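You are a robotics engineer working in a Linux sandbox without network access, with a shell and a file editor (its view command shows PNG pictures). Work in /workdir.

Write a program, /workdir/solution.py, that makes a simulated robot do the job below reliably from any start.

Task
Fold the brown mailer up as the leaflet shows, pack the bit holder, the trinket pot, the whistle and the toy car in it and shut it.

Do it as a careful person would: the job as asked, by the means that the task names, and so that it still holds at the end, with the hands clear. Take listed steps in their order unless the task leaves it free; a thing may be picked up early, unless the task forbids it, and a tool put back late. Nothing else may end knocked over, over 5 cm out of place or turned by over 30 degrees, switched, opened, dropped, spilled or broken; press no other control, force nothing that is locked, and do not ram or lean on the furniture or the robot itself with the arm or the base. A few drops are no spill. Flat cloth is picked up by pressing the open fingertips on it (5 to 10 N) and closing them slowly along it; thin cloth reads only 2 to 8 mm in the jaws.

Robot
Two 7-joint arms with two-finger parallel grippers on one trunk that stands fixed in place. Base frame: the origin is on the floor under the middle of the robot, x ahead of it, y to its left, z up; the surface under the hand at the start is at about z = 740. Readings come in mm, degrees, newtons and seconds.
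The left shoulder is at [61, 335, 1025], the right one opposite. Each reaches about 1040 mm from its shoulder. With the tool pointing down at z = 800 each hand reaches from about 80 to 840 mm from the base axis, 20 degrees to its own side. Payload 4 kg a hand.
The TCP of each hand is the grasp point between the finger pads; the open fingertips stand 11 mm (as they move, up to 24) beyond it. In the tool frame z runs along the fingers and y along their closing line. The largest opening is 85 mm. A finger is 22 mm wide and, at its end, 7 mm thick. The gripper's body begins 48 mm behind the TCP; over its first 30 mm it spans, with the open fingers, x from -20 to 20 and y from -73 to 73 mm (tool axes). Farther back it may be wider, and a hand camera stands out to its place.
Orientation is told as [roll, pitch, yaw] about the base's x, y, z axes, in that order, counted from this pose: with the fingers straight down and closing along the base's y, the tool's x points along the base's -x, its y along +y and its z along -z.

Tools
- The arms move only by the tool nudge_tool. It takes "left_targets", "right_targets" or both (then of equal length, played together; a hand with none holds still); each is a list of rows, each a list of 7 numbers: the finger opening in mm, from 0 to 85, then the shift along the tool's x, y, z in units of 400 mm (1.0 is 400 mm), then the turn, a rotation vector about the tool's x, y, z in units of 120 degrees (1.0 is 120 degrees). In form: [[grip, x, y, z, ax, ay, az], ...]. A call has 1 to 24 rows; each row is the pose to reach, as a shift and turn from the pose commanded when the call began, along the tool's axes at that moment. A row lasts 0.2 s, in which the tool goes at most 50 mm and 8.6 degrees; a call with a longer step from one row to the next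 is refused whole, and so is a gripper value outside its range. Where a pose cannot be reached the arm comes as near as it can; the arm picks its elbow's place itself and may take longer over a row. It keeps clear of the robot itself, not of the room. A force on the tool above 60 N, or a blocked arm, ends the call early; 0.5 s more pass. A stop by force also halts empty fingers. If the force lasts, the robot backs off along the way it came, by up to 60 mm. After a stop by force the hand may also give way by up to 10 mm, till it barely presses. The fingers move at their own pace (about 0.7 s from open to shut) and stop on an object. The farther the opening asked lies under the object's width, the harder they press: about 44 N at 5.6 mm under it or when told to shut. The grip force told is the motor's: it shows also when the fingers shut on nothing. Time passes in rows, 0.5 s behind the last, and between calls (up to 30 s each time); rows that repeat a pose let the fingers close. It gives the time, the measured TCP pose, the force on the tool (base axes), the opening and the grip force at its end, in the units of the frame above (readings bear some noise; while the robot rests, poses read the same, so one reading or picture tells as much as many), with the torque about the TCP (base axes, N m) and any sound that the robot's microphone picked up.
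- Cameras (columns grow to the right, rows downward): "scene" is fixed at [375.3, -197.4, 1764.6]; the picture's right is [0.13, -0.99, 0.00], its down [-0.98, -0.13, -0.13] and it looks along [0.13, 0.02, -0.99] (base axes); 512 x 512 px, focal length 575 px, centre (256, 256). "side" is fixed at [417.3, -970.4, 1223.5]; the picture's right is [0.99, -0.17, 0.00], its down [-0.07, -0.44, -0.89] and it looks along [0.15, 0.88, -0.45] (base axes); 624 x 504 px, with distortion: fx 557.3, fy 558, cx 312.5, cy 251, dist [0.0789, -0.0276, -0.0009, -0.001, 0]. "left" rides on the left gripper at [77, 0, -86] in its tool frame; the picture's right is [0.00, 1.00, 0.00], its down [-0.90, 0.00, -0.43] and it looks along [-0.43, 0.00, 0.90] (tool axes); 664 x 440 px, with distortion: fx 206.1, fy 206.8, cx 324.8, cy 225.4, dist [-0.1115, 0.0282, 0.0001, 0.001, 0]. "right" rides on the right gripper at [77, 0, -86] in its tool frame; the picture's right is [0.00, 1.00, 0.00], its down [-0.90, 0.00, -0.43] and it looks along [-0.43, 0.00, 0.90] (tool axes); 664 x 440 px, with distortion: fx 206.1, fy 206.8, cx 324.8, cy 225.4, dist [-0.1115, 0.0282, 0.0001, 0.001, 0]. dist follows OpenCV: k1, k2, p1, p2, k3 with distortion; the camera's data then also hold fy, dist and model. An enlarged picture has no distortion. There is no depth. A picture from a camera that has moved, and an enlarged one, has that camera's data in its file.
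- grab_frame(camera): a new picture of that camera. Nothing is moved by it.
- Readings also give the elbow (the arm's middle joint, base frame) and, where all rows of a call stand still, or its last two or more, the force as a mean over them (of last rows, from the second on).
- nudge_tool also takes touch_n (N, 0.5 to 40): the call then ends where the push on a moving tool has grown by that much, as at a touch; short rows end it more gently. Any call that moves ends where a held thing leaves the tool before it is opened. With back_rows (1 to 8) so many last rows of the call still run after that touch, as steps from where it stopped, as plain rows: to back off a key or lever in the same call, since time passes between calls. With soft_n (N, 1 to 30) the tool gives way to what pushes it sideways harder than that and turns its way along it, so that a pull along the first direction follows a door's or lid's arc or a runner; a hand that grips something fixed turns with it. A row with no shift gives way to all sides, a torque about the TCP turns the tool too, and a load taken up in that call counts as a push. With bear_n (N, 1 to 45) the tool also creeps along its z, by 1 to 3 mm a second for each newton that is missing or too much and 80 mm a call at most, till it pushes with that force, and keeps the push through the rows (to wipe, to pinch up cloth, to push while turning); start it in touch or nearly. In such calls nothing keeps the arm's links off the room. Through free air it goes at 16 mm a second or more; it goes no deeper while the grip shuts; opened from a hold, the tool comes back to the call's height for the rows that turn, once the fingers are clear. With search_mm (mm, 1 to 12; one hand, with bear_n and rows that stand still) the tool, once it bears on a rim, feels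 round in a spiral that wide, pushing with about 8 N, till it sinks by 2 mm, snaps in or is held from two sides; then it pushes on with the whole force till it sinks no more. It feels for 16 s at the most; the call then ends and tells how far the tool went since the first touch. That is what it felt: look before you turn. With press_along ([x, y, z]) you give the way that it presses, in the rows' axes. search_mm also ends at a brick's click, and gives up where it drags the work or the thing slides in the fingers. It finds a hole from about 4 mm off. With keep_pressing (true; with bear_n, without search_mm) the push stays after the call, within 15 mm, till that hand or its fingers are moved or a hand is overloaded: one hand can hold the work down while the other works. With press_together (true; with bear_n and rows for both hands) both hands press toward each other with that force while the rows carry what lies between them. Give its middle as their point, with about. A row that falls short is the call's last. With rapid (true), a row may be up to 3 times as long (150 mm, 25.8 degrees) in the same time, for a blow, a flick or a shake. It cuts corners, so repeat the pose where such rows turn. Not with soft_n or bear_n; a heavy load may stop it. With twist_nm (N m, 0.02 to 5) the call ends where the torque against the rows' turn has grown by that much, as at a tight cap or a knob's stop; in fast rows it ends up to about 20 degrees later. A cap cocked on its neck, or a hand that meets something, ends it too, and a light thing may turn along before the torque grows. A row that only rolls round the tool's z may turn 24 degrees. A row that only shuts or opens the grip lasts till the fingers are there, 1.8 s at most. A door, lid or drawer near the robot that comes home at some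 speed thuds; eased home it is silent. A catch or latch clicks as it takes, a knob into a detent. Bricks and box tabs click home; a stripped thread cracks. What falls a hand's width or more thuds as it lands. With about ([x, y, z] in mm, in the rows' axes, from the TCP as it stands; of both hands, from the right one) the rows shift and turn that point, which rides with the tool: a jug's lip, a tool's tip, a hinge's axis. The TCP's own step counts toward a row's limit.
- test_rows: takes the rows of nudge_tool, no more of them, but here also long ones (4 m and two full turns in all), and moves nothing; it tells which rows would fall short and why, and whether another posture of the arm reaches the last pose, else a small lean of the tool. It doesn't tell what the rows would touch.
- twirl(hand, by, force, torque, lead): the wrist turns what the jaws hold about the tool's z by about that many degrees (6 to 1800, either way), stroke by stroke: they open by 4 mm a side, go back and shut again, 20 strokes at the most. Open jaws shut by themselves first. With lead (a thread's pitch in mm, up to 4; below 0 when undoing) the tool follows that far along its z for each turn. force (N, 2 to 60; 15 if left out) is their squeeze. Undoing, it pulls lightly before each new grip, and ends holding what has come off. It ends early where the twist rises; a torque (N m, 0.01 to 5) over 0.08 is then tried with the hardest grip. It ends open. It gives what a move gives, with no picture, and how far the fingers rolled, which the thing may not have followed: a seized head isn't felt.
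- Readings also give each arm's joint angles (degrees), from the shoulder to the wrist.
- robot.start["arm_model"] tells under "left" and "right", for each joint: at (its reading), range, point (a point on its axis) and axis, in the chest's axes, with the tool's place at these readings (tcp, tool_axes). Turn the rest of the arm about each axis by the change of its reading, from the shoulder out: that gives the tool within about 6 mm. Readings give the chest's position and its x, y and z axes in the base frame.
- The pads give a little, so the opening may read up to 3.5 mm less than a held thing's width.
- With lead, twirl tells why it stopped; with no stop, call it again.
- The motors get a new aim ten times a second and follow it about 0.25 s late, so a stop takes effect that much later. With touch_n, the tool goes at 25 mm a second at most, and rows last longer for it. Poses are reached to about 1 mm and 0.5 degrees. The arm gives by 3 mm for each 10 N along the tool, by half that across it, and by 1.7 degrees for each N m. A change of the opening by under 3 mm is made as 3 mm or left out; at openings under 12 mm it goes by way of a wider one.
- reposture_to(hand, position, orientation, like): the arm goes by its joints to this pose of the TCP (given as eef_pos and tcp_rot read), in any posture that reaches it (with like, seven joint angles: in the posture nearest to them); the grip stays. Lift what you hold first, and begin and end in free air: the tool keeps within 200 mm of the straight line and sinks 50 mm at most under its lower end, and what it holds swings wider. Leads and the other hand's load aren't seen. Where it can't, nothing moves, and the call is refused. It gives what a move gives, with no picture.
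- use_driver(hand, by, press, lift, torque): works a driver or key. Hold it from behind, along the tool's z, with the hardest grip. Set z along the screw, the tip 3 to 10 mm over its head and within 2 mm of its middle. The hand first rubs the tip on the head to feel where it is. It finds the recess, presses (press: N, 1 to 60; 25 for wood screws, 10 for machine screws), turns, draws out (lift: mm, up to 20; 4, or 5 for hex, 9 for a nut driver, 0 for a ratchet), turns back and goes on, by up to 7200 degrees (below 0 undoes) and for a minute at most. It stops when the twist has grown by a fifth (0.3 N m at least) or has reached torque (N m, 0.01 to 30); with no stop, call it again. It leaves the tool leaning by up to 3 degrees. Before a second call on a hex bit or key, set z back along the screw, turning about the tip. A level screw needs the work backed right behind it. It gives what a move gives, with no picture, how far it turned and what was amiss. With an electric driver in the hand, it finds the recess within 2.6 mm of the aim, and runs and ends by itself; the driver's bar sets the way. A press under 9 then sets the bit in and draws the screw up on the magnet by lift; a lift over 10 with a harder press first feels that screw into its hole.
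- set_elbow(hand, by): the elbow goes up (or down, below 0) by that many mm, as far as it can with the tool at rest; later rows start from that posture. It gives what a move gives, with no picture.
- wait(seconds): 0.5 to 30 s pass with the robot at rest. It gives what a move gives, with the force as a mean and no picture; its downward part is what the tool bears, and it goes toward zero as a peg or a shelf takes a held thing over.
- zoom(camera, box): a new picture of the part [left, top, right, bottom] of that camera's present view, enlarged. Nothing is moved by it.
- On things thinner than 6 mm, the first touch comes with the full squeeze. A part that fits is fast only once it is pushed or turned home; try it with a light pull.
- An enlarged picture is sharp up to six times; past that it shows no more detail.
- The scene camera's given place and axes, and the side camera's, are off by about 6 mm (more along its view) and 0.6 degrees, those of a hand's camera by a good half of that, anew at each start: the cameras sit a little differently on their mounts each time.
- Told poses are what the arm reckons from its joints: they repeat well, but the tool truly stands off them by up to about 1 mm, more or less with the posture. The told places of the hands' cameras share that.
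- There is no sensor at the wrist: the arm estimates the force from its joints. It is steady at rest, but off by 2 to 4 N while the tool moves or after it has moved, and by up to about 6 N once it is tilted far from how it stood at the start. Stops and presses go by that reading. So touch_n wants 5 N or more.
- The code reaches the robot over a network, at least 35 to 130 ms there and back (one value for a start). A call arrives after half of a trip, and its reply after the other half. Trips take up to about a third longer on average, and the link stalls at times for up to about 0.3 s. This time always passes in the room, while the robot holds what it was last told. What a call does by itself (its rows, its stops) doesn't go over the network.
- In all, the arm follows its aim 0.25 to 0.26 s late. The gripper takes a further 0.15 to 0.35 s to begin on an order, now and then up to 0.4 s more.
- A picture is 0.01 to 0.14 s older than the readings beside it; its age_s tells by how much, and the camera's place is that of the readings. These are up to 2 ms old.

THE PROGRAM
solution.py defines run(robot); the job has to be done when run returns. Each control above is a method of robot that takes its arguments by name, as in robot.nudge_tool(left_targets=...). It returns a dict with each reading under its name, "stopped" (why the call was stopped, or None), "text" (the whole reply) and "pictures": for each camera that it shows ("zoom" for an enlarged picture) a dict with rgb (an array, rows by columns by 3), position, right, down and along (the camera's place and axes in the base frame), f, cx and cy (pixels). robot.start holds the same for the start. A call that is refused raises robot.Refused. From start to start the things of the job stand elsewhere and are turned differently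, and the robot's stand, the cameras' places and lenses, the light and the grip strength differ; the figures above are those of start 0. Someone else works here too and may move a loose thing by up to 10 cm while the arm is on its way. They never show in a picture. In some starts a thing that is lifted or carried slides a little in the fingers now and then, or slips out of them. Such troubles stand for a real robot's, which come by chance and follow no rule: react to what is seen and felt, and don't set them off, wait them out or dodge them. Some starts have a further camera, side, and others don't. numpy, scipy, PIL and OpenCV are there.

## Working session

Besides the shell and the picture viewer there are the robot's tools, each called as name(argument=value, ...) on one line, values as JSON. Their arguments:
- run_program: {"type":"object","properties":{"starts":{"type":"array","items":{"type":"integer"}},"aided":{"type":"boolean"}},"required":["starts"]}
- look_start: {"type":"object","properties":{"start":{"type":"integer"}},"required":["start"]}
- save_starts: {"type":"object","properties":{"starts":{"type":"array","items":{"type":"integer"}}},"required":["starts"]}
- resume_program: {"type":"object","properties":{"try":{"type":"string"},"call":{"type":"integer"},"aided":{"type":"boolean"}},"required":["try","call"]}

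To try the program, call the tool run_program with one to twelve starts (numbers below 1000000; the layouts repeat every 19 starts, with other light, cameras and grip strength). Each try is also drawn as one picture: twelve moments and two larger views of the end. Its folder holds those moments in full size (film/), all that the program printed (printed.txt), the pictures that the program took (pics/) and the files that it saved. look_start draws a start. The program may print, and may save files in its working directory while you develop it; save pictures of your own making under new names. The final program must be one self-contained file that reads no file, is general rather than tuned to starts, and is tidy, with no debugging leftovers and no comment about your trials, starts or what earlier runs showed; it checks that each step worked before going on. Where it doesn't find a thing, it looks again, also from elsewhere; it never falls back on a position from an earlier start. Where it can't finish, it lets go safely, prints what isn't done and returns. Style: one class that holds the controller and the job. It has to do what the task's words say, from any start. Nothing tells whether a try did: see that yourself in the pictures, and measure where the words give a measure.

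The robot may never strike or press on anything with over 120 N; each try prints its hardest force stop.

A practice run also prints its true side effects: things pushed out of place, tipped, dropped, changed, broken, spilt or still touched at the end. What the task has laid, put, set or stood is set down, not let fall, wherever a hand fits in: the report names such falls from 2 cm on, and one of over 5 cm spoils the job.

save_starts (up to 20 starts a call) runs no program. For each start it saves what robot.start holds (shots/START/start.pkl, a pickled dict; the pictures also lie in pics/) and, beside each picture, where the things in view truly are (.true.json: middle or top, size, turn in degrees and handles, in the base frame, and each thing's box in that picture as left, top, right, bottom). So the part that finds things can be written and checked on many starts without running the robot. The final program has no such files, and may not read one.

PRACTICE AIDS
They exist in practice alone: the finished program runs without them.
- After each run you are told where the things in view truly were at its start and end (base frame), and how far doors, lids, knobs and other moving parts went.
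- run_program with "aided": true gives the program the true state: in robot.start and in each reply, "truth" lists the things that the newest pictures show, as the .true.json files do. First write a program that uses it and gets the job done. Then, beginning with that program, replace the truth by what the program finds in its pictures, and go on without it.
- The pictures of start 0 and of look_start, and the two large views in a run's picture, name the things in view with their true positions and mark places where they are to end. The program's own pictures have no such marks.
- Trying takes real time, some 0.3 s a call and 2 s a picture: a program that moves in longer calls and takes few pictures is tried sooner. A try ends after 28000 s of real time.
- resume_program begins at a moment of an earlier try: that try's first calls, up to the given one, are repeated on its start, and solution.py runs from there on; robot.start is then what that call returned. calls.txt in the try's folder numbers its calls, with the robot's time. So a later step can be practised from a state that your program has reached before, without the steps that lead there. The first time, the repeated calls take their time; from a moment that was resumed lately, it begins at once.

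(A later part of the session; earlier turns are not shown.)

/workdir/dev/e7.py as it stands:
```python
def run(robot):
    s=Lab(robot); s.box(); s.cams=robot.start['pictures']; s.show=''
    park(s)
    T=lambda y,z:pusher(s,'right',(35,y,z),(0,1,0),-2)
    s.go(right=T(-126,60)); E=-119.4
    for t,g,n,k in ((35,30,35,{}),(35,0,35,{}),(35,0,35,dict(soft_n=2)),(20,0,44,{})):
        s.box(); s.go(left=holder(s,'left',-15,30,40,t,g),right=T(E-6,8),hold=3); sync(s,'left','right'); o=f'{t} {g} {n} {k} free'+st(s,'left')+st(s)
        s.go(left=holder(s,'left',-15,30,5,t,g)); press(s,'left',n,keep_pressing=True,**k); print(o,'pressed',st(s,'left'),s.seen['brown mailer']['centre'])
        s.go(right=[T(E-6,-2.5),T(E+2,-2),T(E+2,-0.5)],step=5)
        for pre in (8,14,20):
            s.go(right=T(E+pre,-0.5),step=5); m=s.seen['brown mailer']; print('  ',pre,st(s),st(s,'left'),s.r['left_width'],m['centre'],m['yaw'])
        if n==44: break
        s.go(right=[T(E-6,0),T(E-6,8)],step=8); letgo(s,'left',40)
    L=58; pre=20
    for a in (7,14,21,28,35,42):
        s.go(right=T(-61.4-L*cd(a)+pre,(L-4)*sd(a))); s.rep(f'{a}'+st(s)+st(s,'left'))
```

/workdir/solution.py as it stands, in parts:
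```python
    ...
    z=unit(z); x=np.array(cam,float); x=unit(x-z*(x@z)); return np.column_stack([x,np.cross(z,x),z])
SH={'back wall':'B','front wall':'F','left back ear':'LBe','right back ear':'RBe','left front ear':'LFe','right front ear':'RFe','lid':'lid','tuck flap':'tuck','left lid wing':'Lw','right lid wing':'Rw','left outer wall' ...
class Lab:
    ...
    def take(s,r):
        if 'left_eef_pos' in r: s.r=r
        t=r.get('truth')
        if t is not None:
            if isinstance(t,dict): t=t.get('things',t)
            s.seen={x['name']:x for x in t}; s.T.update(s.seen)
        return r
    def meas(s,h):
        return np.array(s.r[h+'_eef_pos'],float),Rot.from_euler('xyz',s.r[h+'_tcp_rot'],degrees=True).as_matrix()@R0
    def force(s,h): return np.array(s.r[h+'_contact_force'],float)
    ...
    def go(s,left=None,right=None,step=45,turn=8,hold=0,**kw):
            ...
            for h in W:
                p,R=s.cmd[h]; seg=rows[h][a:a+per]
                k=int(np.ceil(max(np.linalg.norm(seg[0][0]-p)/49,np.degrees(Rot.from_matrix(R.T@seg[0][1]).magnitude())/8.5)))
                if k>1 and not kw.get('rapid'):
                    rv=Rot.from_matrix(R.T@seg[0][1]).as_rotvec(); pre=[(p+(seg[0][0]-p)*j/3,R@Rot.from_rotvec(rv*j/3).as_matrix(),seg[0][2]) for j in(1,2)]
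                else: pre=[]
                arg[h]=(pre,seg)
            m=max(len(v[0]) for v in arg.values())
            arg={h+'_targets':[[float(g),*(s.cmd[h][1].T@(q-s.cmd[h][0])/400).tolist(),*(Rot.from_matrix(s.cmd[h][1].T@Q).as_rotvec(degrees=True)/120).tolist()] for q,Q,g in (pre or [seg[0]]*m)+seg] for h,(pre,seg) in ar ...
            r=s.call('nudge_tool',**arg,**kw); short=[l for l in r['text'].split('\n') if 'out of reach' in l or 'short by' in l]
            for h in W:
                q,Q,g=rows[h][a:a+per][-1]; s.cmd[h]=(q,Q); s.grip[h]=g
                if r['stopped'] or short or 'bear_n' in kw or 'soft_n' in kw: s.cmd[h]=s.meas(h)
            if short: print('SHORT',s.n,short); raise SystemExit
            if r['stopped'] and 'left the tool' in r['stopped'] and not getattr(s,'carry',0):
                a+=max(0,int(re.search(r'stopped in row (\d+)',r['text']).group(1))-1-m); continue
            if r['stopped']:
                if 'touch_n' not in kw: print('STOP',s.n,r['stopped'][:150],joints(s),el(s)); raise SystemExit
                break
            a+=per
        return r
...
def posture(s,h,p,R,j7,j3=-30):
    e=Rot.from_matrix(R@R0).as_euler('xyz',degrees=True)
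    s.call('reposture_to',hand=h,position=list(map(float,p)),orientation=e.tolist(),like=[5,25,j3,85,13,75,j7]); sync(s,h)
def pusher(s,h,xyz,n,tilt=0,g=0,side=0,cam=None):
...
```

View /workdir/pics/m.png

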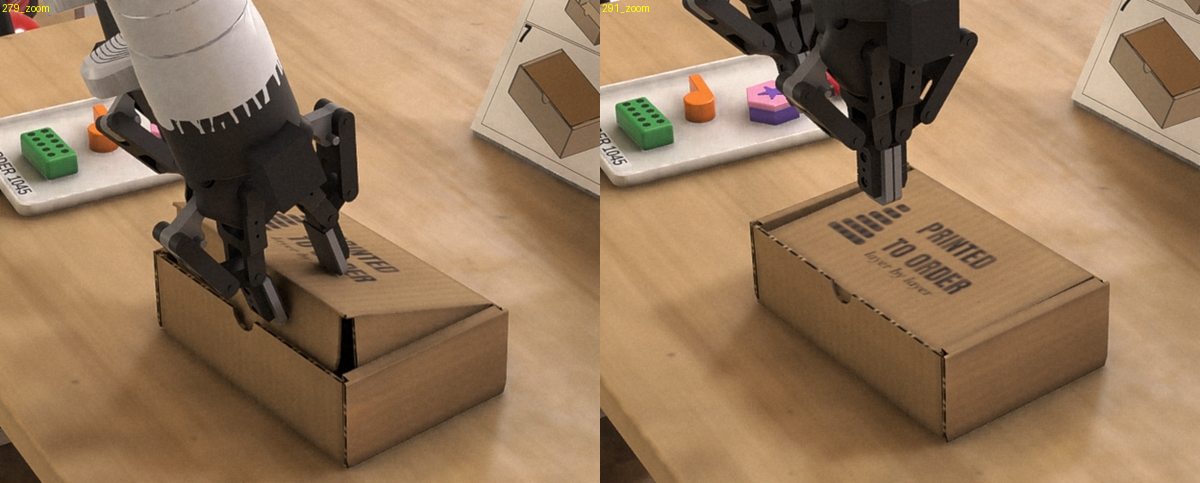

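```bash
mkdir -p /workdir/src; cd /workdir/src; cat > a_head.py <<'EOF'
"""Fold the brown mailer as the leaflet shows, pack the four things in it and shut it.

Places on the mailer are given in its own frame: the origin lies on the table under the middle of
its base, x runs along the base to the right, y toward the lid and z up. Millimetres and degrees.
"""
import cv2
import numpy as np
from scipy import ndimage
from scipy.spatial.transform import Rotation

HANDS = ("left", "right")
SIDE = {"left": -1, "right": 1}
OTHER = {"left": "right", "right": "left"}
X, Y, Z = np.eye(3)
TOOL_DOWN = np.diag([-1.0, 1.0, -1.0])
POSTURE = {"left": [58, 44, 42, 92, -35, 50, 65], "right": [-5, 38, -20, 100, 10, 50, 80]}

TABLE = 740.0
CARD = 2.8
SQUARE = -90.0  # the mailer's yaw with its lid away from the robot
HALF_DEPTH, WALL, LID = 61.4, 58.0, 119.6
RIM = WALL + CARD / 2
PIVOT = (0, 58, 0)  # middle of the smallest circle round the flat blank

THINGS = {  # place in the mailer (x, y) and the direction in which the fingers close there
    "trinket pot": (0, 30, 0),
    "whistle": (0, -22, 0),
    "toy car": (50, -1, 90),
    "bit holder": (-49, -1, 90),
}


def sin(degrees):
    return np.sin(np.radians(degrees))


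def cos(degrees):
    return np.cos(np.radians(degrees))


def wrap(degrees, period=360):
    return (degrees + period / 2) % period - period / 2


def turn(axis, degrees):
    return Rotation.from_rotvec(np.radians(degrees) * np.asarray(axis, float)).as_matrix()


def rigid(rotation, shift):
    matrix = np.eye(4)
    matrix[:3, :3], matrix[:3, 3] = rotation, shift
    return matrix


def apply(matrix, points):
    return np.asarray(points, float) @ matrix[:3, :3].T + matrix[:3, 3]


def on_table(x, y, yaw):
    return rigid(turn(Z, yaw), (x, y, TABLE))


def finger_reach(opening):
    """How far the fingertips stand beyond the TCP."""
    return np.sqrt(57.15 ** 2 - (opening / 2 - 5.9) ** 2) - 32.85


def blank():
    """The panels of the flat blank: parent, a point of the crease, the way out from it, outline."""
    def strip(y0, y1, x):
        return [(-x, y0), (-x, y1), (x, y1), (x, y0)]

    panels = {
        "base": (None, (0, 0), (0, 0), strip(-61.4, 61.4, 98.3)),
        "front": ("base", (0, -61.4), (0, -1), strip(-61.4, -119.4, 95)),
        "back": ("base", (0, 61.4), (0, 1), strip(61.4, 119.4, 95)),
        "lid": ("back", (0, 119.4), (0, 1), strip(119.4, 239, 87.5)),
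        "tuck": ("lid", (0, 239), (0, 1), strip(239, 290, 83)),
    }
    ear = [(95, 63), (150, 63), (150, 101.4), (130, 114.4), (95, 119.4)]
    wing = [(87.5, 121), (97.5, 124), (111.5, 136), (124.5, 153), (135.5, 170), (135.5, 213), (89.5, 230)]
    for hand, s in SIDE.items():
        for name, parent, x, outline in (
                ("wing", "lid", 87.5, wing),
                ("back ear", "back", 95, ear),
                ("front ear", "front", 95, [(u, -v) for u, v in ear]),
                ("outer", "base", 98.3, [(98.3, -61.4), (156.2, -61.4), (156.2, 61.4), (98.3, 61.4)]),
                ("top", hand + " outer", 156.2, [(156.2, -60), (163.1, -60), (163.1, 60), (156.2, 60)]),
                ("inner", hand + " top", 163.1, [(163.1, -56), (218.5, -56), (218.5, 56), (163.1, 56)])):
            panels[f"{hand} {name}"] = (parent, (s * x, 0), (s, 0), [(s * u, v) for u, v in outline])
    return panels


PANELS = blank()


def fold(angles):
    """Where each panel of the flat blank goes when its creases stand at these angles."""
    moves = {None: np.eye(4)}
    for name, (parent, point, out, _) in PANELS.items():
        crease = np.array([*point, CARD / 2])
        rotation = turn(np.cross([*out, 0], Z), angles.get(name, 0))
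        moves[name] = moves[parent] @ rigid(rotation, crease - rotation @ crease)
    return moves


class MailerPacker:
    """The controller of both arms and the job that it does."""

    def __init__(self, robot):
        self.robot = robot
        self.readings = robot.start
        self.aim = {hand: self.tool(hand) for hand in HANDS}
        self.grip = {hand: 85.0 for hand in HANDS}
        self.carrying = False
        self.clicks = 0
        self.place = np.array([0.0, 0.0, SQUARE])
        self.angles = dict.fromkeys(PANELS, 0.0)
        self.tray = self.tray_side = self.leaflet = None

EOF
cat > b_arm.py <<'EOF'
    # ---- Moving the arms. A pose is (TCP position, tool rotation, opening), in the base frame.

    def call(self, control, **arguments):
        reply = getattr(self.robot, control)(**arguments)
        if "left_eef_pos" in reply:
            self.readings = reply
        self.clicks += sum(line.count("click") for line in reply["text"].splitlines() if line.startswith("heard"))
        return reply

    def tool(self, hand):
        rotation = Rotation.from_euler("xyz", self.readings[hand + "_tcp_rot"], degrees=True).as_matrix()
        return np.array(self.readings[hand + "_eef_pos"], float), rotation @ TOOL_DOWN

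    def fingertip(self, hand):
        """The middle of the fingertips in the mailer's frame."""
        position, rotation = self.tool(hand)
        reach = finger_reach(np.clip(self.readings[hand + "_width"], 0, 85))
        return apply(np.linalg.inv(on_table(*self.place)), position + reach * rotation[:, 2])

    def pointing(self, at, along, camera, opening=0, edge=(0, 0), frame=None):
        """The pose with the fingertips' middle (or the point `edge` beside it) at `at`."""
        frame = on_table(*self.place) if frame is None else frame
        x = camera - along * (camera @ along)
        x = x / np.linalg.norm(x)
        rotation = frame[:3, :3] @ np.column_stack([x, np.cross(along, x), along])
        return apply(frame, at) - rotation @ [*edge, finger_reach(opening)], rotation, opening

    def pose(self, hand, at, lean=0, back=0, camera=None, **how):
        """Fingers down; the hand leans to its own side and toward the lid, its camera on the inside."""
        out = SIDE[hand] * X
        along = turn(X, -back) @ (-out * sin(lean) - Z * cos(lean))
        return self.pointing(at, along, -out if camera is None else camera, **how)

    def behind(self, hand, at, face, gap=0, **how):
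        """The pose in which the shut fingertips stand `gap` off a panel whose outer normal is `face`."""
        rotation = on_table(*self.place)[:3, :3].T @ self.pose(hand, at, **how)[1]
        thickness = np.abs(face @ rotation[:, :2]) @ [11, 7]
        return self.pose(hand, at + face * (CARD / 2 + thickness + gap), **how)

    def shifted(self, pose, by):
        return pose[0] + on_table(*self.place)[:3, :3] @ by, *pose[1:]

    def present(self, hand, opening=None):
        return *self.aim[hand], self.grip[hand] if opening is None else opening

    def rows(self, paths, step, swing):
        """Cut the hands' paths into rows of equal count that are short enough."""
        rows = {hand: [] for hand in paths}
        last = {hand: self.aim[hand] for hand in paths}
        for index in range(max(map(len, paths.values()))):
            goal = {hand: path[min(index, len(path) - 1)] for hand, path in paths.items()}
            shift = {hand: goal[hand][0] - last[hand][0] for hand in paths}
            twist = {hand: Rotation.from_matrix(last[hand][1].T @ goal[hand][1]) for hand in paths}
            need = max(max(np.linalg.norm(shift[hand]) / step, np.degrees(twist[hand].magnitude()) / swing)
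                       for hand in paths)
            count = max(1, int(np.ceil(need - 1e-6)))
            for hand in paths:
                for part in np.arange(1, count + 1) / count:
                    rotation = Rotation.from_rotvec(twist[hand].as_rotvec() * part).as_matrix()
                    rows[hand].append((last[hand][0] + shift[hand] * part, last[hand][1] @ rotation, goal[hand][2]))
            last = goal
        return rows

    def play(self, paths, step=45, swing=8, dwell=0, **options):
        """Move the hands through their poses together. Returns False where a touch ended the move."""
        paths = {hand: list(path) for hand, path in paths.items()}
        paths = {hand: path + path[-1:] * dwell for hand, path in paths.items()}
        for _ in range(12):
            rows = self.rows(paths, step, swing)
            total = len(next(iter(rows.values())))
            count = int(np.ceil(total / np.ceil(total / 24)))
            targets = {}
            for hand in rows:
                position, rotation = self.aim[hand]
                targets[hand + "_targets"] = [
                    [float(opening), *(rotation.T @ (p - position) / 400).tolist(),
                     *(Rotation.from_matrix(rotation.T @ r).as_rotvec(degrees=True) / 120).tolist()]
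                    for p, r, opening in rows[hand][:count]]
            reply = self.call("nudge_tool", **targets, **options)
            stop = reply["stopped"]
            short = any(words in reply["text"] for words in ("out of reach", "short by", "would meet"))
            for hand in rows:
                position, rotation, self.grip[hand] = rows[hand][count - 1]
                self.aim[hand] = self.tool(hand) if stop or short or "bear_n" in options else (position, rotation)
            if short:
                raise RuntimeError("a pose is out of reach")
            if stop and "left the tool" in stop and not self.carrying:
                count = int(stop.partition("row ")[2].split()[0].strip(":,.;")) - 1 if "row " in stop else 0
            elif stop and "touch_n" in options and "left the tool" not in stop:
                return False
            elif stop:
                raise RuntimeError(stop)
            if count >= total:
                return True
            paths = {hand: path[count:] for hand, path in rows.items()}
        raise RuntimeError("the move is stopped again and again")

    def move(self, hand, *poses, **how):
        return self.play({hand: poses}, **how)

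    def approach(self, hand, *poses, **how):
        """Move through free air and take the pose that is reached as the new zero of the aim."""
        self.move(hand, *poses, **how)
        self.aim[hand] = self.tool(hand)

    def rise(self, hand, height):
        self.approach(hand, self.shifted(self.present(hand), height * Z))

    def press(self, paths, force, **how):
        """Follow the paths while bearing straight down."""
        down = self.aim[next(iter(paths))][1].T @ -Z
        self.play(paths, bear_n=force, press_along=down.tolist(), **how)

    def reposture(self, hand, pose):
        """Go to a pose in free air, with the elbow in its working place."""
        orientation = Rotation.from_matrix(pose[1] @ TOOL_DOWN).as_euler("xyz", degrees=True)
        self.call("reposture_to", hand=hand, position=pose[0].tolist(), orientation=orientation.tolist(),
                  like=POSTURE[hand])
        self.aim[hand] = self.tool(hand)

    def beside(self, hand, **how):
        """The waiting pose beside the mailer, from which the hand's camera sees it."""
        return self.pose(hand, (SIDE[hand] * 200, -15, 165), 20, **how)

    def retire(self, *hands):
        """Lift the hands clear and take them to their waiting poses."""
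        paths = {}
        for hand in hands:
            lifted = self.shifted(self.present(hand), max(0, 135 - self.fingertip(hand)[2]) * Z)
            paths[hand] = [lifted, self.beside(hand)]
        self.play(paths)
        for hand in hands:
            self.aim[hand] = self.tool(hand)

    def pause(self, seconds):
        self.call("wait", seconds=seconds)

EOF
cat > d_job.py <<'EOF'
    # ---- Holding and moving the mailer

    def hold(self, hand, x, y, lean, back=0, force=30, level=CARD, **how):
        """Press the mailer down at (x, y), keep pressing, and measure where it then lies."""
        height = level + 2 + 11 * sin(lean) + 7 * abs(sin(back))
        for _ in range(4):
            self.approach(hand, self.pose(hand, (x, y, 125), lean, back, **how))
            self.look()
            if np.hypot(*(self.fingertip(hand)[:2] - (x, y))) > 15:
                continue
            self.move(hand, self.pose(hand, (x, y, max(height + 20, 80)), lean, back, **how))
            self.move(hand, self.pose(hand, (x, y, height), lean, back, **how), step=20)
            self.press({hand: [self.present(hand)]}, force, dwell=5, keep_pressing=True)
            self.look()
            if np.linalg.norm(self.fingertip(hand) - (x, y, height)) < 15:
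                return
            self.rise(hand, 125 - self.fingertip(hand)[2])
        raise RuntimeError("the mailer cannot be held down")

    def spot(self, to_tray, to_leaflet, farthest):
        """A place for the mailer with that much room toward the tray and toward the leaflet."""
        return np.array([min(self.leaflet - to_leaflet, farthest), self.tray_side - to_tray])

    def square_up(self):
        """Turn and slide the flat blank with both hands till it lies square in the free room."""
        goal = apply(on_table(*self.spot(262, 312, 450), SQUARE), PIVOT)[:2]
        for _ in range(10):
            middle = apply(on_table(*self.place), PIVOT)[:2]
            swing = wrap(SQUARE - self.place[2])
            if abs(swing) < 3 and np.linalg.norm(goal - middle) < 9:
                return
            swing = np.clip(swing, -50, 50)

            def both(part, height):
                frame = on_table(*middle + (goal - middle) * min(1, 1.5 * part), SQUARE + swing * (part - 0.5))
                return {hand: [self.pose(hand, (SIDE[hand] * 88, 0, height), 18, frame=frame)] for hand in HANDS}

            self.play(both(0, 130))
            self.aim = {hand: self.tool(hand) for hand in HANDS}
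            self.look()
            if np.linalg.norm(apply(on_table(*self.place), PIVOT)[:2] - middle) > 10:
                continue
            self.play(both(0, 9), step=30)
            self.press(both(0, 9), 12, dwell=4)
            height = np.mean([self.fingertip(hand)[2] for hand in HANDS])
            stroke = [both(part, height) for part in np.linspace(0, 1, 7)[1:]]
            self.press({hand: [poses[hand][0] for poses in stroke] for hand in HANDS}, 12, step=8, swing=2.8)
            self.play(both(1, 40))
            yaw = self.place[2] + swing
            self.place = np.array([*goal - turn(Z, yaw)[:2] @ PIVOT, yaw])
            frame = on_table(*goal, SQUARE)
            self.play({hand: [self.beside(hand, frame=frame)] for hand in HANDS})
            self.aim = {hand: self.tool(hand) for hand in HANDS}
            self.look(loose=True)
        raise RuntimeError("the blank cannot be laid square")

    def slide_to(self, hand, goal):
        """Drag the mailer by its base."""
        for _ in range(3):
            way = goal - self.place[:2]
            if np.linalg.norm(way) < 15:
                return
            self.hold(hand, SIDE[hand] * 15, -10, 10, force=10)
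            way = goal - self.place[:2]
            position, rotation = self.tool(hand)
            self.press({hand: [(position + [*way * (1 + 4 / np.linalg.norm(way)), 0], rotation, 0)]}, 10, step=8)
            self.place[:2] = goal
            self.rise(hand, 120)
            self.move(OTHER[hand], self.beside(OTHER[hand]))
            self.look(loose=True)
        raise RuntimeError("the mailer cannot be slid into place")

    # ---- Folding

    def pry(self, hand, crease, out, length, bite, top, **how):
        """Push a fingertip into the cut edge of a flat panel and lift the edge by friction.

        Returns the function that places the fingertip by its distance from the crease and its height."""
        def at(distance, height):
            return self.behind(hand, np.array([*crease, height]) + out * distance, out, -CARD / 2, **how)

        self.approach(hand, at(length + 6, 110), at(length + 6, 50), at(length + 6, 8))
        self.move(hand, at(length + 6, -2.5), at(length - 2, -2), at(length - bite, -1), at(length - bite, -0.3), step=5)
        return at

    def push_over(self, hand, crease, out, length, start, end, lean=0, **how):
        """Get behind a lifted panel with the back of the fingers and turn it from one angle to another."""
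        poses = []
        for angle in np.linspace(start, end, int(abs(end - start) / 9) + 2):
            radius = length if angle < 90 else length - 13
            distance = radius * cos(angle) + CARD / 2 * sin(angle)
            height = radius * sin(angle) + CARD / 2 * (1 - cos(angle)) - 13 * (angle < 90)
            at = np.array([*crease, max(height, 2)]) + out * distance
            poses.append(self.behind(hand, at, out, -CARD / 2, lean=np.interp(angle, [50, 120], [0, lean]), **how))
        self.move(hand, *poses)

    def lift_wing(self, attempt):
        """Raise the right wing off the table, as a handle for the lid."""
        self.hold("left", -20, 175, 30, opening=40)
        crease, length, bite = (86, 205), 49, 9 + 3 * attempt
        at = self.pry("right", crease, X, length, bite, 42, lean=-2, camera=Y)
        self.move("right", *[at((length - bite) * cos(a), (length - bite + 2) * sin(a)) for a in range(7, 43, 7)])
        self.move("right", at(42, 38), at(57, 33), at(55, 2))
        self.push_over("right", crease, X, length, 12, 66, camera=Y)
        self.push_over("right", crease, X, length, 66, 25, camera=Y)
        self.move("right", self.shifted(self.present("right"), (15, 0, 70)))
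        self.retire("right", "left")
        self.look(folded={"right wing": 35})
        return self.angles["right wing"] > 22

    def fold_back_wall(self, attempt):
        """Take the lid by its wing and swing it over, which folds the back wall."""
        if self.angles["back"] < 10 and self.angles["right wing"] < 22:
            self.repeat("lifting the lid", self.lift_wing)
        self.hold("left", -50, -42, 10, -10, force=35)

        def grasp(back, lid, wing, opening=0, reach=28):
            panel = fold({"back": back, "lid": lid, "right wing": wing})["right wing"]
            return self.pointing((86 + reach, 203, CARD / 2), -turn(Z, 15) @ X, Y, opening,
                                 (0, 0), on_table(*self.place) @ panel)

        back, lid, wing = (self.angles[name] for name in ("back", "lid", "right wing"))
        wing, raised = (42, 50) if back < 10 else (wing, wing)
        self.move("right", self.pose("right", (200, 200, 130), 20, camera=Y))
        self.approach("right", grasp(back, lid, raised, 40, 90))
        self.move("right", grasp(back, lid, wing, 40, 65), grasp(back, lid, wing, 40, 48), grasp(back, lid, raised, 34, 35))
        self.move("right", grasp(back, lid, raised), dwell=3)
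        path = [(10, 0, 48), (20, 0, 42), (30, 0, 35), (45, 0, 25), (60, 0, 15), (75, -2, 8), (90, -7, 0),
                (110, -18, -5), (125, -28, -10), (135, -36, -12), (143, -42, -12), (150, -48, -12)]
        self.move("right", *[grasp(*state) for state in path if state[0] > back], step=20, swing=6)
        self.pause(6)
        self.move("right", grasp(125, -35, -12), grasp(100, -25, -12), grasp(80, -15, -5))
        self.move("right", grasp(80, -15, -5, 40), dwell=2)
        self.move("right", grasp(80, -15, -5, 40, 100))
        self.move("right", self.pose("right", (240, 40, 165), 35, camera=Y))
        self.retire("right", "left")
        self.look(folded={"back": 72, "lid": -14, "right wing": 0})
        return self.angles["back"] > 58

    def fold_front_wall(self, attempt):
        self.hold("left", -15, 15, 30, force=44)
        if self.angles["front"] < 12:
            bite = 20 + 3 * attempt
            at = self.pry("right", (30, -HALF_DEPTH), -Y, WALL, bite, 42, back=2)
            self.move("right", *[at(WALL * cos(a) - bite, (WALL - 4) * sin(a)) for a in range(7, 43, 7)])
            self.move("right", at(WALL - 4, 36), at(WALL + 12, 36))
            self.look(folded={"front": 22})
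        crease = (45, -HALF_DEPTH)
        self.move("right", *[self.pose("right", (45, -HALF_DEPTH - WALL - 15, z)) for z in (40, 2)])
        self.push_over("right", crease, -Y, WALL, 12, 134, lean=25)
        self.pause(6)
        self.push_over("right", crease, -Y, WALL, 134, 60, lean=25)
        self.move("right", self.shifted(self.present("right"), (40, -10, 70)))
        self.retire("right")
        self.look(folded={"front": 75})
        return self.angles["front"] > 58

    def fold_ear(self, hand, wall):
        side, end = SIDE[hand], 1 if wall == "back" else -1
        lean, back = (30, -10) if wall == "back" else (15, 0)
        camera = -Y - side * X / 2

        def at(angle, gap=0, height=0):
            tip = np.array([side * (95 + 44 * cos(angle)), end * (68 - 44 * sin(angle)), 36 + height])
            face = np.array([side * sin(angle), end * cos(angle), 0])
            return self.behind(hand, tip, face, gap, lean=lean, back=back * min(1, angle / 90), camera=camera)

        start = at(0, 12)
        self.approach(hand, self.shifted(start, (side * 55, 0, 100)), self.shifted(start, (side * 30, 0, 20)), start)
        self.move(hand, *map(at, np.linspace(0, 132, 14)))
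        self.pause(5)
        self.move(hand, *map(at, np.linspace(132, 60, 7)), at(60, 15), at(60, 50, 70))

    def fold_ears(self, hand):
        self.hold(OTHER[hand], -SIDE[hand] * 30, 0, 25, force=25)
        walls = [wall for wall in ("front", "back") if self.angles[f"{hand} {wall} ear"] < 58]
        for wall in walls:
            self.fold_ear(hand, wall)
        self.retire(hand)
        self.look(folded={f"{hand} {wall} ear": 74 for wall in walls})
        self.retire(OTHER[hand])
        return all(self.angles[f"{hand} {wall} ear"] >= 58 for wall in walls)

    def raise_side(self, hand, attempt):
        """Lift the side flap by its edge, get under it and stand the outer wall up."""
        side = SIDE[hand]
        self.hold(OTHER[hand], -side * 40, 0, 20)

        def at(x, z, lean):
            return self.pose(hand, (side * x, 0, z), lean, edge=(11, 0))

        radius = 53.5 - 3 * attempt
        edge = self.pry(hand, (side * 156.2, 0), side * X, 62.5, 62.5 - radius, 64, lean=-2)
        self.move(hand, *[edge(radius * cos(a), (radius + 2) * sin(a)) for a in range(8, 65, 8)])
        self.move(hand, at(195, 48, -2), at(215, 40, 10), at(222, 18, 30))
        self.move(hand, at(195, 18, 30), at(180, 24, 30), at(170, 36, 30), at(155, 56, 30), step=10)
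        self.move(hand, at(135, 72, 25), at(115, 81, 20), at(90, 83, 15), at(70, 78, 10), at(55, 72, 10), step=12)
        self.pause(3)
        self.move(hand, at(90, 92, 10), at(130, 92, 10), at(175, 95, 10), at(195, 130, 10))
        self.retire(hand)
        self.look(folded={hand + " outer": 52, hand + " top": 5, hand + " inner": 31})
        self.retire(OTHER[hand])
        return self.angles[hand + " outer"] > 35

    def hold_walls_upright(self, hand):
        """Press on both ears of a side with open fingers, which draws the front and back walls up."""
        def at(wall, height):
            opening = min(85, 2 * (HALF_DEPTH + 53 * cos(wall) - 33 * sin(wall)) - 7)
            return self.pose(hand, (SIDE[hand] * 104, 0, CARD + 53 * sin(wall) + 35 * cos(wall) + height), opening=opening)

        self.approach(hand, at(73, 70))
        self.look()
        self.move(hand, at(73, 5), step=25)
        for wall, height in ((73, -2), (79, -3), (85, -3), (91, -4)):
            self.move(hand, at(wall, height), dwell=1)
        self.look(folded={"front": 86, "back": 86, hand + " outer": 30})

    def crease_ridge(self, hand):
        """Stand the wall up and press on its top, so that the narrow strip there folds as well."""
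        def at(x, z, lean):
            return self.pose(hand, (SIDE[hand] * x, -4, z), lean, -5)

        self.approach(hand, at(215, 130, 20), at(215, 50, 35), dwell=1)
        self.move(hand, at(180, 42, 35), at(155, 44, 35), at(137, 57, 35), at(117, 65, 35), at(99, 68, 35),
                  at(98, 66, 25), at(97, 62, 12), at(96, 57, 8), at(94, 52, 8), at(93, 48, 8), step=12, swing=5)
        self.pause(2)
        self.move(hand, at(95, 62, 8), at(102, 70, 8), at(130, 75, 8), at(170, 80, 8), step=15)

    def roll_in(self, hand):
        """Straddle the wall, draw the inner wall down, pinch both and push the tabs into their slots."""
        def at(x, z, opening):
            return self.pose(hand, (SIDE[hand] * (x + opening / 2), -4, z), 0, -10, camera=Y, opening=opening)

        self.move(hand, at(165, 80, 76), at(150, 77, 76), dwell=1)
        self.move(hand, *[at(x, z, 76) for x, z in ((124, 77), (92, 76), (70, 70), (57, 60), (54, 49))], step=12)
        self.move(hand, *[at(54.5, 48, opening) for opening in (70, 64, 58, 52, 48)],
                  *[at(x, z, 102 - x) for x, z in ((57, 42), (60, 34), (65, 23), (70, 12))], step=4, dwell=1)
        self.move(hand, *[at(x, 12, 100 - x) for x in range(73, 89, 3)], step=1, dwell=2)
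        self.move(hand, at(92.5, 12, 5), dwell=4)
        self.move(hand, at(92.5, -5, 5), step=1.5, dwell=2)
        self.move(hand, at(92.5, 6, 5))
        self.move(hand, at(75, 7, 40), dwell=3)
        self.approach(hand, at(75, 90, 40))

    def lock_side(self, hand):
        side, other = SIDE[hand], OTHER[hand]
        if self.angles[other + " inner"] > 80:
            self.hold(other, -side * 94, -4, 8, -5, force=22, level=RIM + 3)
        else:
            self.hold_walls_upright(other)
        self.clicks = 0
        self.crease_ridge(hand)
        self.roll_in(hand)
        self.approach(hand, self.pose(hand, (side * 94, -4, 90), 8, -5), dwell=1)
        self.move(hand, self.pose(hand, (side * 94, -4, 64), 8, -5), step=15)
        self.move(hand, self.pose(hand, (side * 94, -4, 48), 8, -5), step=3, dwell=2)
        self.retire(hand)
        self.look(folded={hand + " outer": 90, hand + " top": 83, hand + " inner": 96, "front": 88, "back": 88,
                          hand + " front ear": 90, hand + " back ear": 90})
        self.retire(other)
        return self.angles[hand + " outer"] > 84 and self.angles[hand + " top"] + self.angles[hand + " inner"] > 170

    def fold_wing(self, hand, attempt):
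        """Push the wing far past square, so that it springs back to square."""
        out = SIDE[hand] * X
        self.hold(OTHER[hand], -SIDE[hand] * 10, -5, 20, force=25)
        slope = self.angles["back"] + self.angles["lid"]
        up, inward = turn(X, slope) @ Y, turn(X, slope) @ Z
        hinge = np.array([0, HALF_DEPTH + 4, RIM]) + out * 87.5

        def at(angle, gap=0):
            tip = (hinge + up * np.interp(angle, [0, 130], [32, 48])
                   + np.interp(angle, [90, 140], [30, 36]) * (out * cos(angle) + inward * sin(angle)))
            return self.behind(hand, tip, out * sin(angle) - inward * cos(angle), gap,
                               lean=np.interp(angle, [50, 150], [38, 25]), back=np.interp(angle, [50, 150], [0, -25]))

        start, end = at(0, 20), 160 + 5 * attempt
        self.approach(hand, self.shifted(start, out * 80 + 40 * Z), self.shifted(start, out * 40 + 10 * Z), start)
        self.move(hand, *map(at, np.linspace(0, end, 17)))
        self.pause(4)
        self.move(hand, *map(at, np.linspace(end, 80, 8)), at(80, 15), at(80, 50))
        self.retire(hand)
        self.look(folded={hand + " wing": 90, "lid": -12})
        self.retire(OTHER[hand])
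        return self.angles[hand + " wing"] > 83

    def fold_tuck(self, attempt):
        """Grip the tuck flap from above and lay the lid back under it."""
        self.hold("left", -10, -5, 20, force=25)
        slope = self.angles["back"] + self.angles["lid"] + 2
        tilt = max(0, slope + self.angles["tuck"] - 90)

        def grasp(lid, lean, opening=0, reach=22):
            flap = turn(X, lean) @ Z
            at = np.array([30, HALF_DEPTH + 4, RIM]) + LID * (turn(X, lid) @ Y) + reach * flap
            return self.pointing(at, -flap, -X, opening)

        self.approach("right", self.shifted(grasp(slope, tilt, 70, 100), (150, -40, 0)), grasp(slope, tilt, 70, 100))
        self.move("right", grasp(slope, tilt, 70, 26), step=25)
        self.move("right", grasp(slope, tilt), dwell=3)
        self.move("right", grasp(60, max(10, tilt)), grasp(40, 22), grasp(28, 32), grasp(18, 40), step=20, swing=5)
        self.pause(4)
        self.move("right", grasp(30, 30), grasp(50, 20), grasp(60, 25), step=20)
        self.move("right", grasp(60, 25, 40), dwell=2)
        self.move("right", grasp(60, 25, 40, 90), self.shifted(grasp(60, 15, 40, 90), (170, -40, 0)))
        self.retire("right")
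        self.look(folded={"lid": -32, "tuck": 57})
        self.retire("left")
        return self.angles["tuck"] > 42

    def shut(self, attempt):
        """Swing the lid over, pinch the tuck flap in behind the front wall and press the lid home."""
        self.move("left", self.pose("left", (-200, -30, 160), 10, camera=Y))
        self.hold("left", -97, -10, 25, force=25, level=RIM + 2, camera=-X)
        hinge = np.array([28, HALF_DEPTH, RIM])

        def way(angle):
            return turn(X, angle) @ Y

        def far_finger(at, lean, opening):
            return self.pointing(at - way(lean) * opening / 2, -way(90 + lean), -X, opening)

        def on_lid(angle, reach=95):
            return hinge + reach * way(angle) + CARD / 2 * way(angle - 90)

        def draw(angle, opening=85):
            return far_finger(on_lid(angle) if angle >= 90 else hinge + LID * way(angle) + [0, CARD / 2, -20], 0, opening)

        def pinch(angle, tuck, lean=20, reach=28):
            near = hinge + LID * way(angle) + reach * way(angle + tuck) + CARD / 2 * way(angle + tuck - 90)
            opening = (on_lid(angle) - near) @ way(angle - 90) / (way(lean) @ way(angle - 90))
            return far_finger(near + opening * way(lean), lean, opening)

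        slope = self.angles["back"] + self.angles["lid"]
        above = far_finger(hinge + [0, max(LID * cos(slope) + 27, -10), 190], 0, 85)
        self.approach("right", self.shifted(above, (170, -40, 0)), above)
        self.move("right", self.shifted(above, (LID * sin(slope) - 212) * Z), step=25)
        self.move("right", *[draw(a) for a in (55, 65, 75, 90, 100, 110, 120, 130, 140, 150) if a > slope - 5], step=15)
        self.move("right", draw(150, 60), dwell=3)
        for stage in ([(150, 60, 0), (150, 70, 5), (150, 80, 10)], [(150, 90, 15), (150, 103), (150, 118)],
                      [(155, 118), (159, 116), (163, 112, 20, 25)]):
            self.move("right", *[pinch(*state) for state in stage], step=5, swing=4, dwell=2)
        self.move("right", *[far_finger(on_lid(angle, reach), lean, 52) for angle, reach, lean in
                             ((164, 82, 15), (165, 85, 8), (167, 88, 0), (177, 88, 0), (184, 88, 0))], step=5, swing=4, dwell=2)
        self.rise("right", 70)
        self.retire("right")
        self.look(folded={"lid": 90, "tuck": 88})
        self.retire("left")
        self.move("left", self.beside("left"))
        return self.angles["back"] + self.angles["lid"] > 176

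    # ---- Packing

    def pack(self, name):
        thing = self.find_thing(name)
        x, y, closing = THINGS[name]
        frame = on_table(*thing["grip"], SQUARE + wrap(thing["across"] - SQUARE - 90, 180))
        opening, height = thing["width"] + 12, thing["floor"] + 6

        def over_thing(z, opening):
            return self.pose("left", (0, 0, z), opening=opening, frame=frame)

        self.approach("left", over_thing(120, opening))
        self.move("left", over_thing(height + 25, opening))
        self.move("left", over_thing(height, opening), step=8)
        self.move("left", over_thing(height, 0), dwell=4)
        width = self.readings["left_width"]
        self.carrying = True
        self.move("left", over_thing(110, 0), step=30)
        offset = apply(np.linalg.inv(frame), [*thing["middle"], TABLE])
        slot = on_table(*self.place) @ rigid(turn(Z, closing - 90), (x, y, 0))

        def over_slot(z, opening):
            return self.pose("left", (-offset[0], 0, z), opening=opening, frame=slot)

        self.approach("left", over_slot(110, 0), step=30)
        self.move("left", over_slot(22, 0), step=15)
        self.move("left", over_slot(CARD + 6, 0), step=5, touch_n=8)
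        self.carrying = False
        self.move("left", self.present("left", width + 9), dwell=3)
        self.rise("left", 120)
        self.retire("left")
        self.look()
        return True

    # ---- The job

    def repeat(self, what, step, attempts=3):
        """Do a step till its own check says that it has worked."""
        for attempt in range(attempts):
            if step(attempt):
                return
        raise RuntimeError(what + " did not work")

    def steps(self):
        yield "finding the blank", self.survey
        yield "laying it square", lambda _: self.square_up() or True
        yield "the back wall", self.fold_back_wall
        yield "sliding", lambda _: self.slide_to("left", self.spot(262, 215, 525)) or True
        yield "the front wall", self.fold_front_wall
        yield "free", lambda _: self.retire("left") or True
        for hand in ("right", "left"):
            yield f"the {hand} ears", lambda _: self.fold_ears(hand)
        yield "the left outer wall", lambda attempt: self.raise_side("left", attempt)
        yield "sliding", lambda _: self.slide_to("left", self.spot(215, 215, 525)) or True
        yield "the right outer wall", lambda attempt: self.raise_side("right", attempt)
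        for hand in HANDS:
            yield f"the {hand} inner wall", lambda _: self.lock_side(hand)
        for hand in HANDS:
            yield f"the {hand} wing", lambda attempt: self.fold_wing(hand, attempt)
        yield "the tuck flap", self.fold_tuck
        for name in THINGS:
            yield "packing the " + name, lambda _: self.pack(name)
        yield "shutting the lid", self.shut

    def work(self):
        for what, step in self.steps():
            self.repeat(what, step)


def run(robot):
    MailerPacker(robot).work()
EOF
cat > c_see.py <<'EOF'
    # ---- Seeing

    def survey(self, attempt):
        frame = on_table(430, -150, SQUARE)
        for hand in ("right", "left"):
            self.reposture(hand, self.pose(hand, (SIDE[hand] * 175, 0, 300), 10, frame=frame))
        self.play({hand: [self.present(hand, 0)] for hand in HANDS})
        self.look(loose=True, tag="survey")
        frame = on_table(*apply(on_table(*self.place), PIVOT)[:2], SQUARE)
        self.play({hand: [self.pose(hand, (SIDE[hand] * 130, -130, 190), 0, -10, camera=Y, frame=frame)] for hand in HANDS})
        self.look(tag="calib")
        self.play({hand: [self.beside(hand, frame=frame)] for hand in HANDS})
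        self.look(tag="calib")
        return True

EOF
cat > z_dev.py <<'EOF'


import pickle, os, time, traceback
TRUE = {'back wall':'back','front wall':'front','lid':'lid','tuck flap':'tuck'}
for _h in HANDS:
    TRUE.update({f'{_h} back ear':f'{_h} back ear',f'{_h} front ear':f'{_h} front ear',f'{_h} lid wing':f'{_h} wing',f'{_h} outer wall':f'{_h} outer',f'{_h} wall top':f'{_h} top',f'{_h} inner wall':f'{_h} inner'})
def abbr(n): return ''.join(w[0] for w in n.split()).upper() if ' ' in n else n
class Dev(MailerPacker):
    def __init__(s, robot):
        s.T = {}; s.n = 0; s.logf = open('log.txt', 'w'); s.old = {}; s.nl = 0; s.elbow = -1e9
        super().__init__(robot); s.take(robot.start)
    def log(s, *a): print(*a, file=s.logf, flush=True)
    def take(s, r):
        t = r.get('truth')
        if t is not None:
            s.seen = {x['name']: x for x in (t.get('things', t) if isinstance(t, dict) else t)}; s.T.update(s.seen)
    def true_angles(s, T=None):
        T = T or s.T
        return {v: T['brown mailer ' + k]['now'] for k, v in TRUE.items() if 'brown mailer ' + k in T}
    def call(s, control, **a):
        s.n += 1; r = super().call(control, **a); s.take(r)
        if control in ('zoom', 'grab_frame'): return r
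        who = traceback.extract_stack()[::-1]; who = [f.name for f in who if f.name not in ('call','play','move','approach','press','pause','<lambda>','rise')][0]
        o = f"[{s.n}] {r['time_s']:.0f} {who}"; Rb = turn(Z, s.place[2])
        for h in HANDS:
            if h + '_targets' in a or a.get('hand') == h or control == 'wait':
                o += f" {h[0].upper()}({','.join('%.1f' % v for v in s.fingertip(h))}|{','.join('%.0f' % v for v in Rb.T @ r[h + '_contact_force'])}|{r[h + '_width']:.0f})"
        if s.T:
            now = {k: round(v) for k, v in s.true_angles().items()}; m = s.T.get('brown mailer')
            if m: now['box'] = (int(m['centre'][0]), int(m['centre'][1]), int(m['yaw']), int(m.get('tilt', 0)))
            o += ' ' + ' '.join(f'{abbr(k)}={v}'.replace(' ', '') for k, v in now.items() if v != s.old.get(k, 0)); s.old = now
        ex = [l[:140] for l in r['text'].split('\n') if not l.startswith(('left_', 'right_', 'chest', 'time_s'))]
        if r['left_elbow'][0] > 150: s.elbow = max(s.elbow, r['left_elbow'][1])
        s.log(o, *ex, '#', [int(v) for v in r['left_joint angles']], [int(v) for v in r['right_joint angles']], [int(v) for v in r['left_elbow']])
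        return r
    def keep(s, **d):
        s.nl += 1
        def pack(v): return {**v, 'rgb': cv2.imencode('.jpg', v['rgb'][..., ::-1], [1, 97])[1]}
        d['views'] = [pack(v) for v in d['views']]
        pickle.dump({**d, 'truth': dict(s.T), 'seen': list(getattr(s, 'seen', [])), 'n': s.n, 'step': s.step, 'readings': {k: v for k, v in s.readings.items() if k.startswith(HANDS)}}, open(f'look{s.nl:03d}.pkl', 'wb'))
    def repeat(s, what, step, attempts=2):
        s.step = what; s.log('==', what, 'call', s.n); n0 = s.n
        def wrapped(a):
            ok = step(a)
            if not ok: print('FAILED', what, 'call', n0, s.n); s.log('FAILED', what)
            return ok
        super().repeat(what, wrapped, attempts)
class Aided(Dev):
    def snap(s, hand):
        c = s.robot.start['pictures'][hand]; r0 = s.robot.start
        R0 = Rotation.from_euler('xyz', r0[hand + '_tcp_rot'], degrees=True).as_matrix() @ TOOL_DOWN; p, R = s.tool(hand)
        pos = p + R @ R0.T @ (np.array(c['position']) - r0[hand + '_eef_pos']); A = R @ R0.T @ np.array([c['right'], c['down'], c['along']]).T
        mv = fold(s.angles); P = np.vstack([apply(on_table(*s.place) @ mv[k], np.c_[v[3], np.zeros(len(v[3]))]) for k, v in PANELS.items()])
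        q = (P - pos) @ A; w = np.maximum(q[:, 2], 1); u = c['cx'] + c['f'] * q[:, 0] / w; v = c['cy'] + c['f'] * q[:, 1] / w
        box = [max(c['cx'] - 190, u.min() - 10), max(c['cy'] - 190, v.min() - 10), min(c['cx'] + 190, u.max() + 10), min(c['cy'] + 120, v.max() + 10)]
        if pos[2] < TABLE + 180 or box[2] - box[0] < 50 or box[3] - box[1] < 50: return {**s.call('grab_frame', camera=hand)['pictures'][hand], 'hand': hand}
        return {**s.call('zoom', camera=hand, box=[int(b) for b in box])['pictures']['zoom'], 'hand': hand}
    def look(s, folded=None, loose=False, tag=''):
        prior = dict(place=s.place.copy(), angles=dict(s.angles), folded=folded, loose=loose, tag=tag); seen = {}
        if tag == 'survey':
            V = [{**s.call('grab_frame', camera=h)['pictures'][h], 'hand': h} for h in (*HANDS, 'scene')]
            V += [{**s.call('zoom', camera=h, box=[160, 35, 490, 330])['pictures']['zoom'], 'hand': h} for h in HANDS]
            b, c = np.array(s.T['bit holder']['centre']), np.array(s.T['toy car']['centre']); s.tray = (b + c)[:2] / 2 - [5, 0]
            if 'order tray' in s.T: s.tray = np.array(s.T['order tray']['centre'][:2])
            a = np.degrees(np.arctan2(*(c - b)[1::-1])) - 3.6; s.tray_side = s.tray[1] - 75 * cos(a) - 110 * abs(sin(a)); s.leaflet = s.tray[0] + 240
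        else:
            V = []
            for h in HANDS: V.append(s.snap(h)); seen.update(s.seen)
        s.seen = seen or s.seen; s.keep(views=V, **prior)
        m = s.T['brown mailer']; s.place = np.array([*m['centre'][:2], m['yaw']], float)
        t = s.true_angles(s.seen); s.angles.update(folded or {}); s.angles.update(t)
        s.log('  look', s.nl, s.place.tolist(), {abbr(k): round(t.get(k, -99)) for k in folded or {}})
    def find_thing(s, name):
        p = s.T[name]['centre']; frame = on_table(p[0], p[1], SQUARE)
        s.approach('left', s.pose('left', (-75, 0, 120), 10, opening=60, frame=frame))
        s.keep(views=[{**s.call('grab_frame', camera='left')['pictures']['left'], 'hand': 'left'}], tag='thing ' + name)
        t = s.T[name]; p = np.array(t['centre'][:2]); d = np.array([cos(t['yaw']), sin(t['yaw'])])
        return dict(middle=p, grip=p + d * (10 if name == 'whistle' else 0), across=t['yaw'] + 90, width=t['size'][1], floor=4)
def run(robot):
    s = CLASS(robot)
    try: MAIN(s)
    except (RuntimeError, robot.Refused) as e: print('GAVE UP', s.step, 'call', s.n, str(e)[:200])
    print('elbow', int(s.elbow - s.tray[1]), 'calls', s.n)
EOF
cat > build.sh <<'EOF'
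#!/bin/bash
# build.sh CLASS [file with MAIN]   |   build.sh final
cd /workdir/src
if [ "$1" = final ]; then cat a_head.py b_arm.py c_see.py d_job.py > ../solution.py; exit; fi
cat a_head.py b_arm.py c_see.py d_job.py z_dev.py > ../solution.py
echo "CLASS=$1" >> ../solution.py
if [ -n "$2" ]; then cat $2 >> ../solution.py; else echo "def MAIN(s): s.work()" >> ../solution.py; fi
EOF
chmod +x build.sh; ./build.sh Aided; cd /workdir; python3 -c "
import json
for t in json.load(open('shots/11/pics/000_scene.true.json'))['things'][:8]: print(t)"; grep -h -o "stopped[^\"]*left the tool[^\"]*" -r runs/*/printed.txt runs/*/calls.txt | head -3; grep -h "left the tool" -r runs/*/*.txt | head -3 | cut -c1-400
```

```text
{'name': 'brown mailer', 'centre': [428.0, -128.0, 741.0], 'size': [196.0, 123.0, 3.0], 'yaw': -88.0, 'tilt': 0, 'foot_top_z': [740.0, 743.0], 'box': [218, 248, 317, 325]}
{'name': 'bit holder', 'centre': [482.0, 169.0, 753.0], 'size': [56.0, 26.0, 18.0], 'yaw': -90.0, 'tilt': 0, 'foot_top_z': [744.0, 762.0], 'box': [116, 281, 144, 298]}
{'name': 'brown mailer inside', 'top': [432.0, -128.0, 743.0], 'size': [152.0, 96.0], 'yaw': -88.0}
{'name': 'trinket pot', 'centre': [580.0, 148.0, 753.0], 'size': [46.0, 40.0, 18.0], 'yaw': -83.0, 'tilt': 0, 'foot_top_z': [744.0, 762.0], 'box': [121, 235, 142, 255]}
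{'name': 'whistle', 'centre': [531.0, 188.0, 752.0], 'size': [53.0, 24.0, 17.0], 'yaw': -98.0, 'tilt': 0, 'foot_top_z': [744.0, 761.0], 'box': [105, 264, 131, 276]}
{'name': 'toy car', 'centre': [641.0, 170.0, 754.0], 'size': [60.0, 29.0, 20.0], 'yaw': -87.0, 'tilt': 0, 'foot_top_z': [744.0, 764.0], 'box': [104, 213, 132, 231]}
{'name': 'order tray', 'centre': [556.0, 170.0, 746.0], 'size': [150.0, 240.0, 12.0], 'yaw': -93.0, 'tilt': 0, 'foot_top_z': [740.0, 752.0], 'box': [87, 203, 164, 316]}
{'name': 'brown mailer right back ear', 'centre': [522.0, -246.0, 741.0], 'handles': [[519.0, -268.0, 741.0]], 'moves': 'turns', 'axis': [-1.0, -0.04, 0.0], 'pivot': [523.0, -219.0, 741.0], 'now': 0.0, 'shut_open': [90.0, 0.0], 'box': [294, 223, 324, 247]}
stopped in row 2 (right hand): the held thing left the tool; the commanded pose is now the measured one
stopped in row 2 (left hand): the held thing left the tool; the commanded pose is now the measured one
stopped in row 2 (left hand): the held thing left the tool; the commanded pose is now the measured one
[5] after drag box=[439.0, -162.0, 742.0],-85.0,0  | r [8.5, 10.5, 72.5] F=[1, 0, -2] w=70.4 stopped in row 2 (right hand): the held thing left the tool; the commanded pose is now the measured one
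STOP 4 stopped in row 2 (left hand): the held thing left the tool; the commanded pose is now the measured one
[4] down 14.1 2.8(-93.1,-3.3,10.5|2,0,-1) box=[522.0, -170.0, 742.0],-83.0,0 Lt=50 Li=124 stopped in row 2 (left hand): the held thing left the tool; the commanded pose is now the measured one
```

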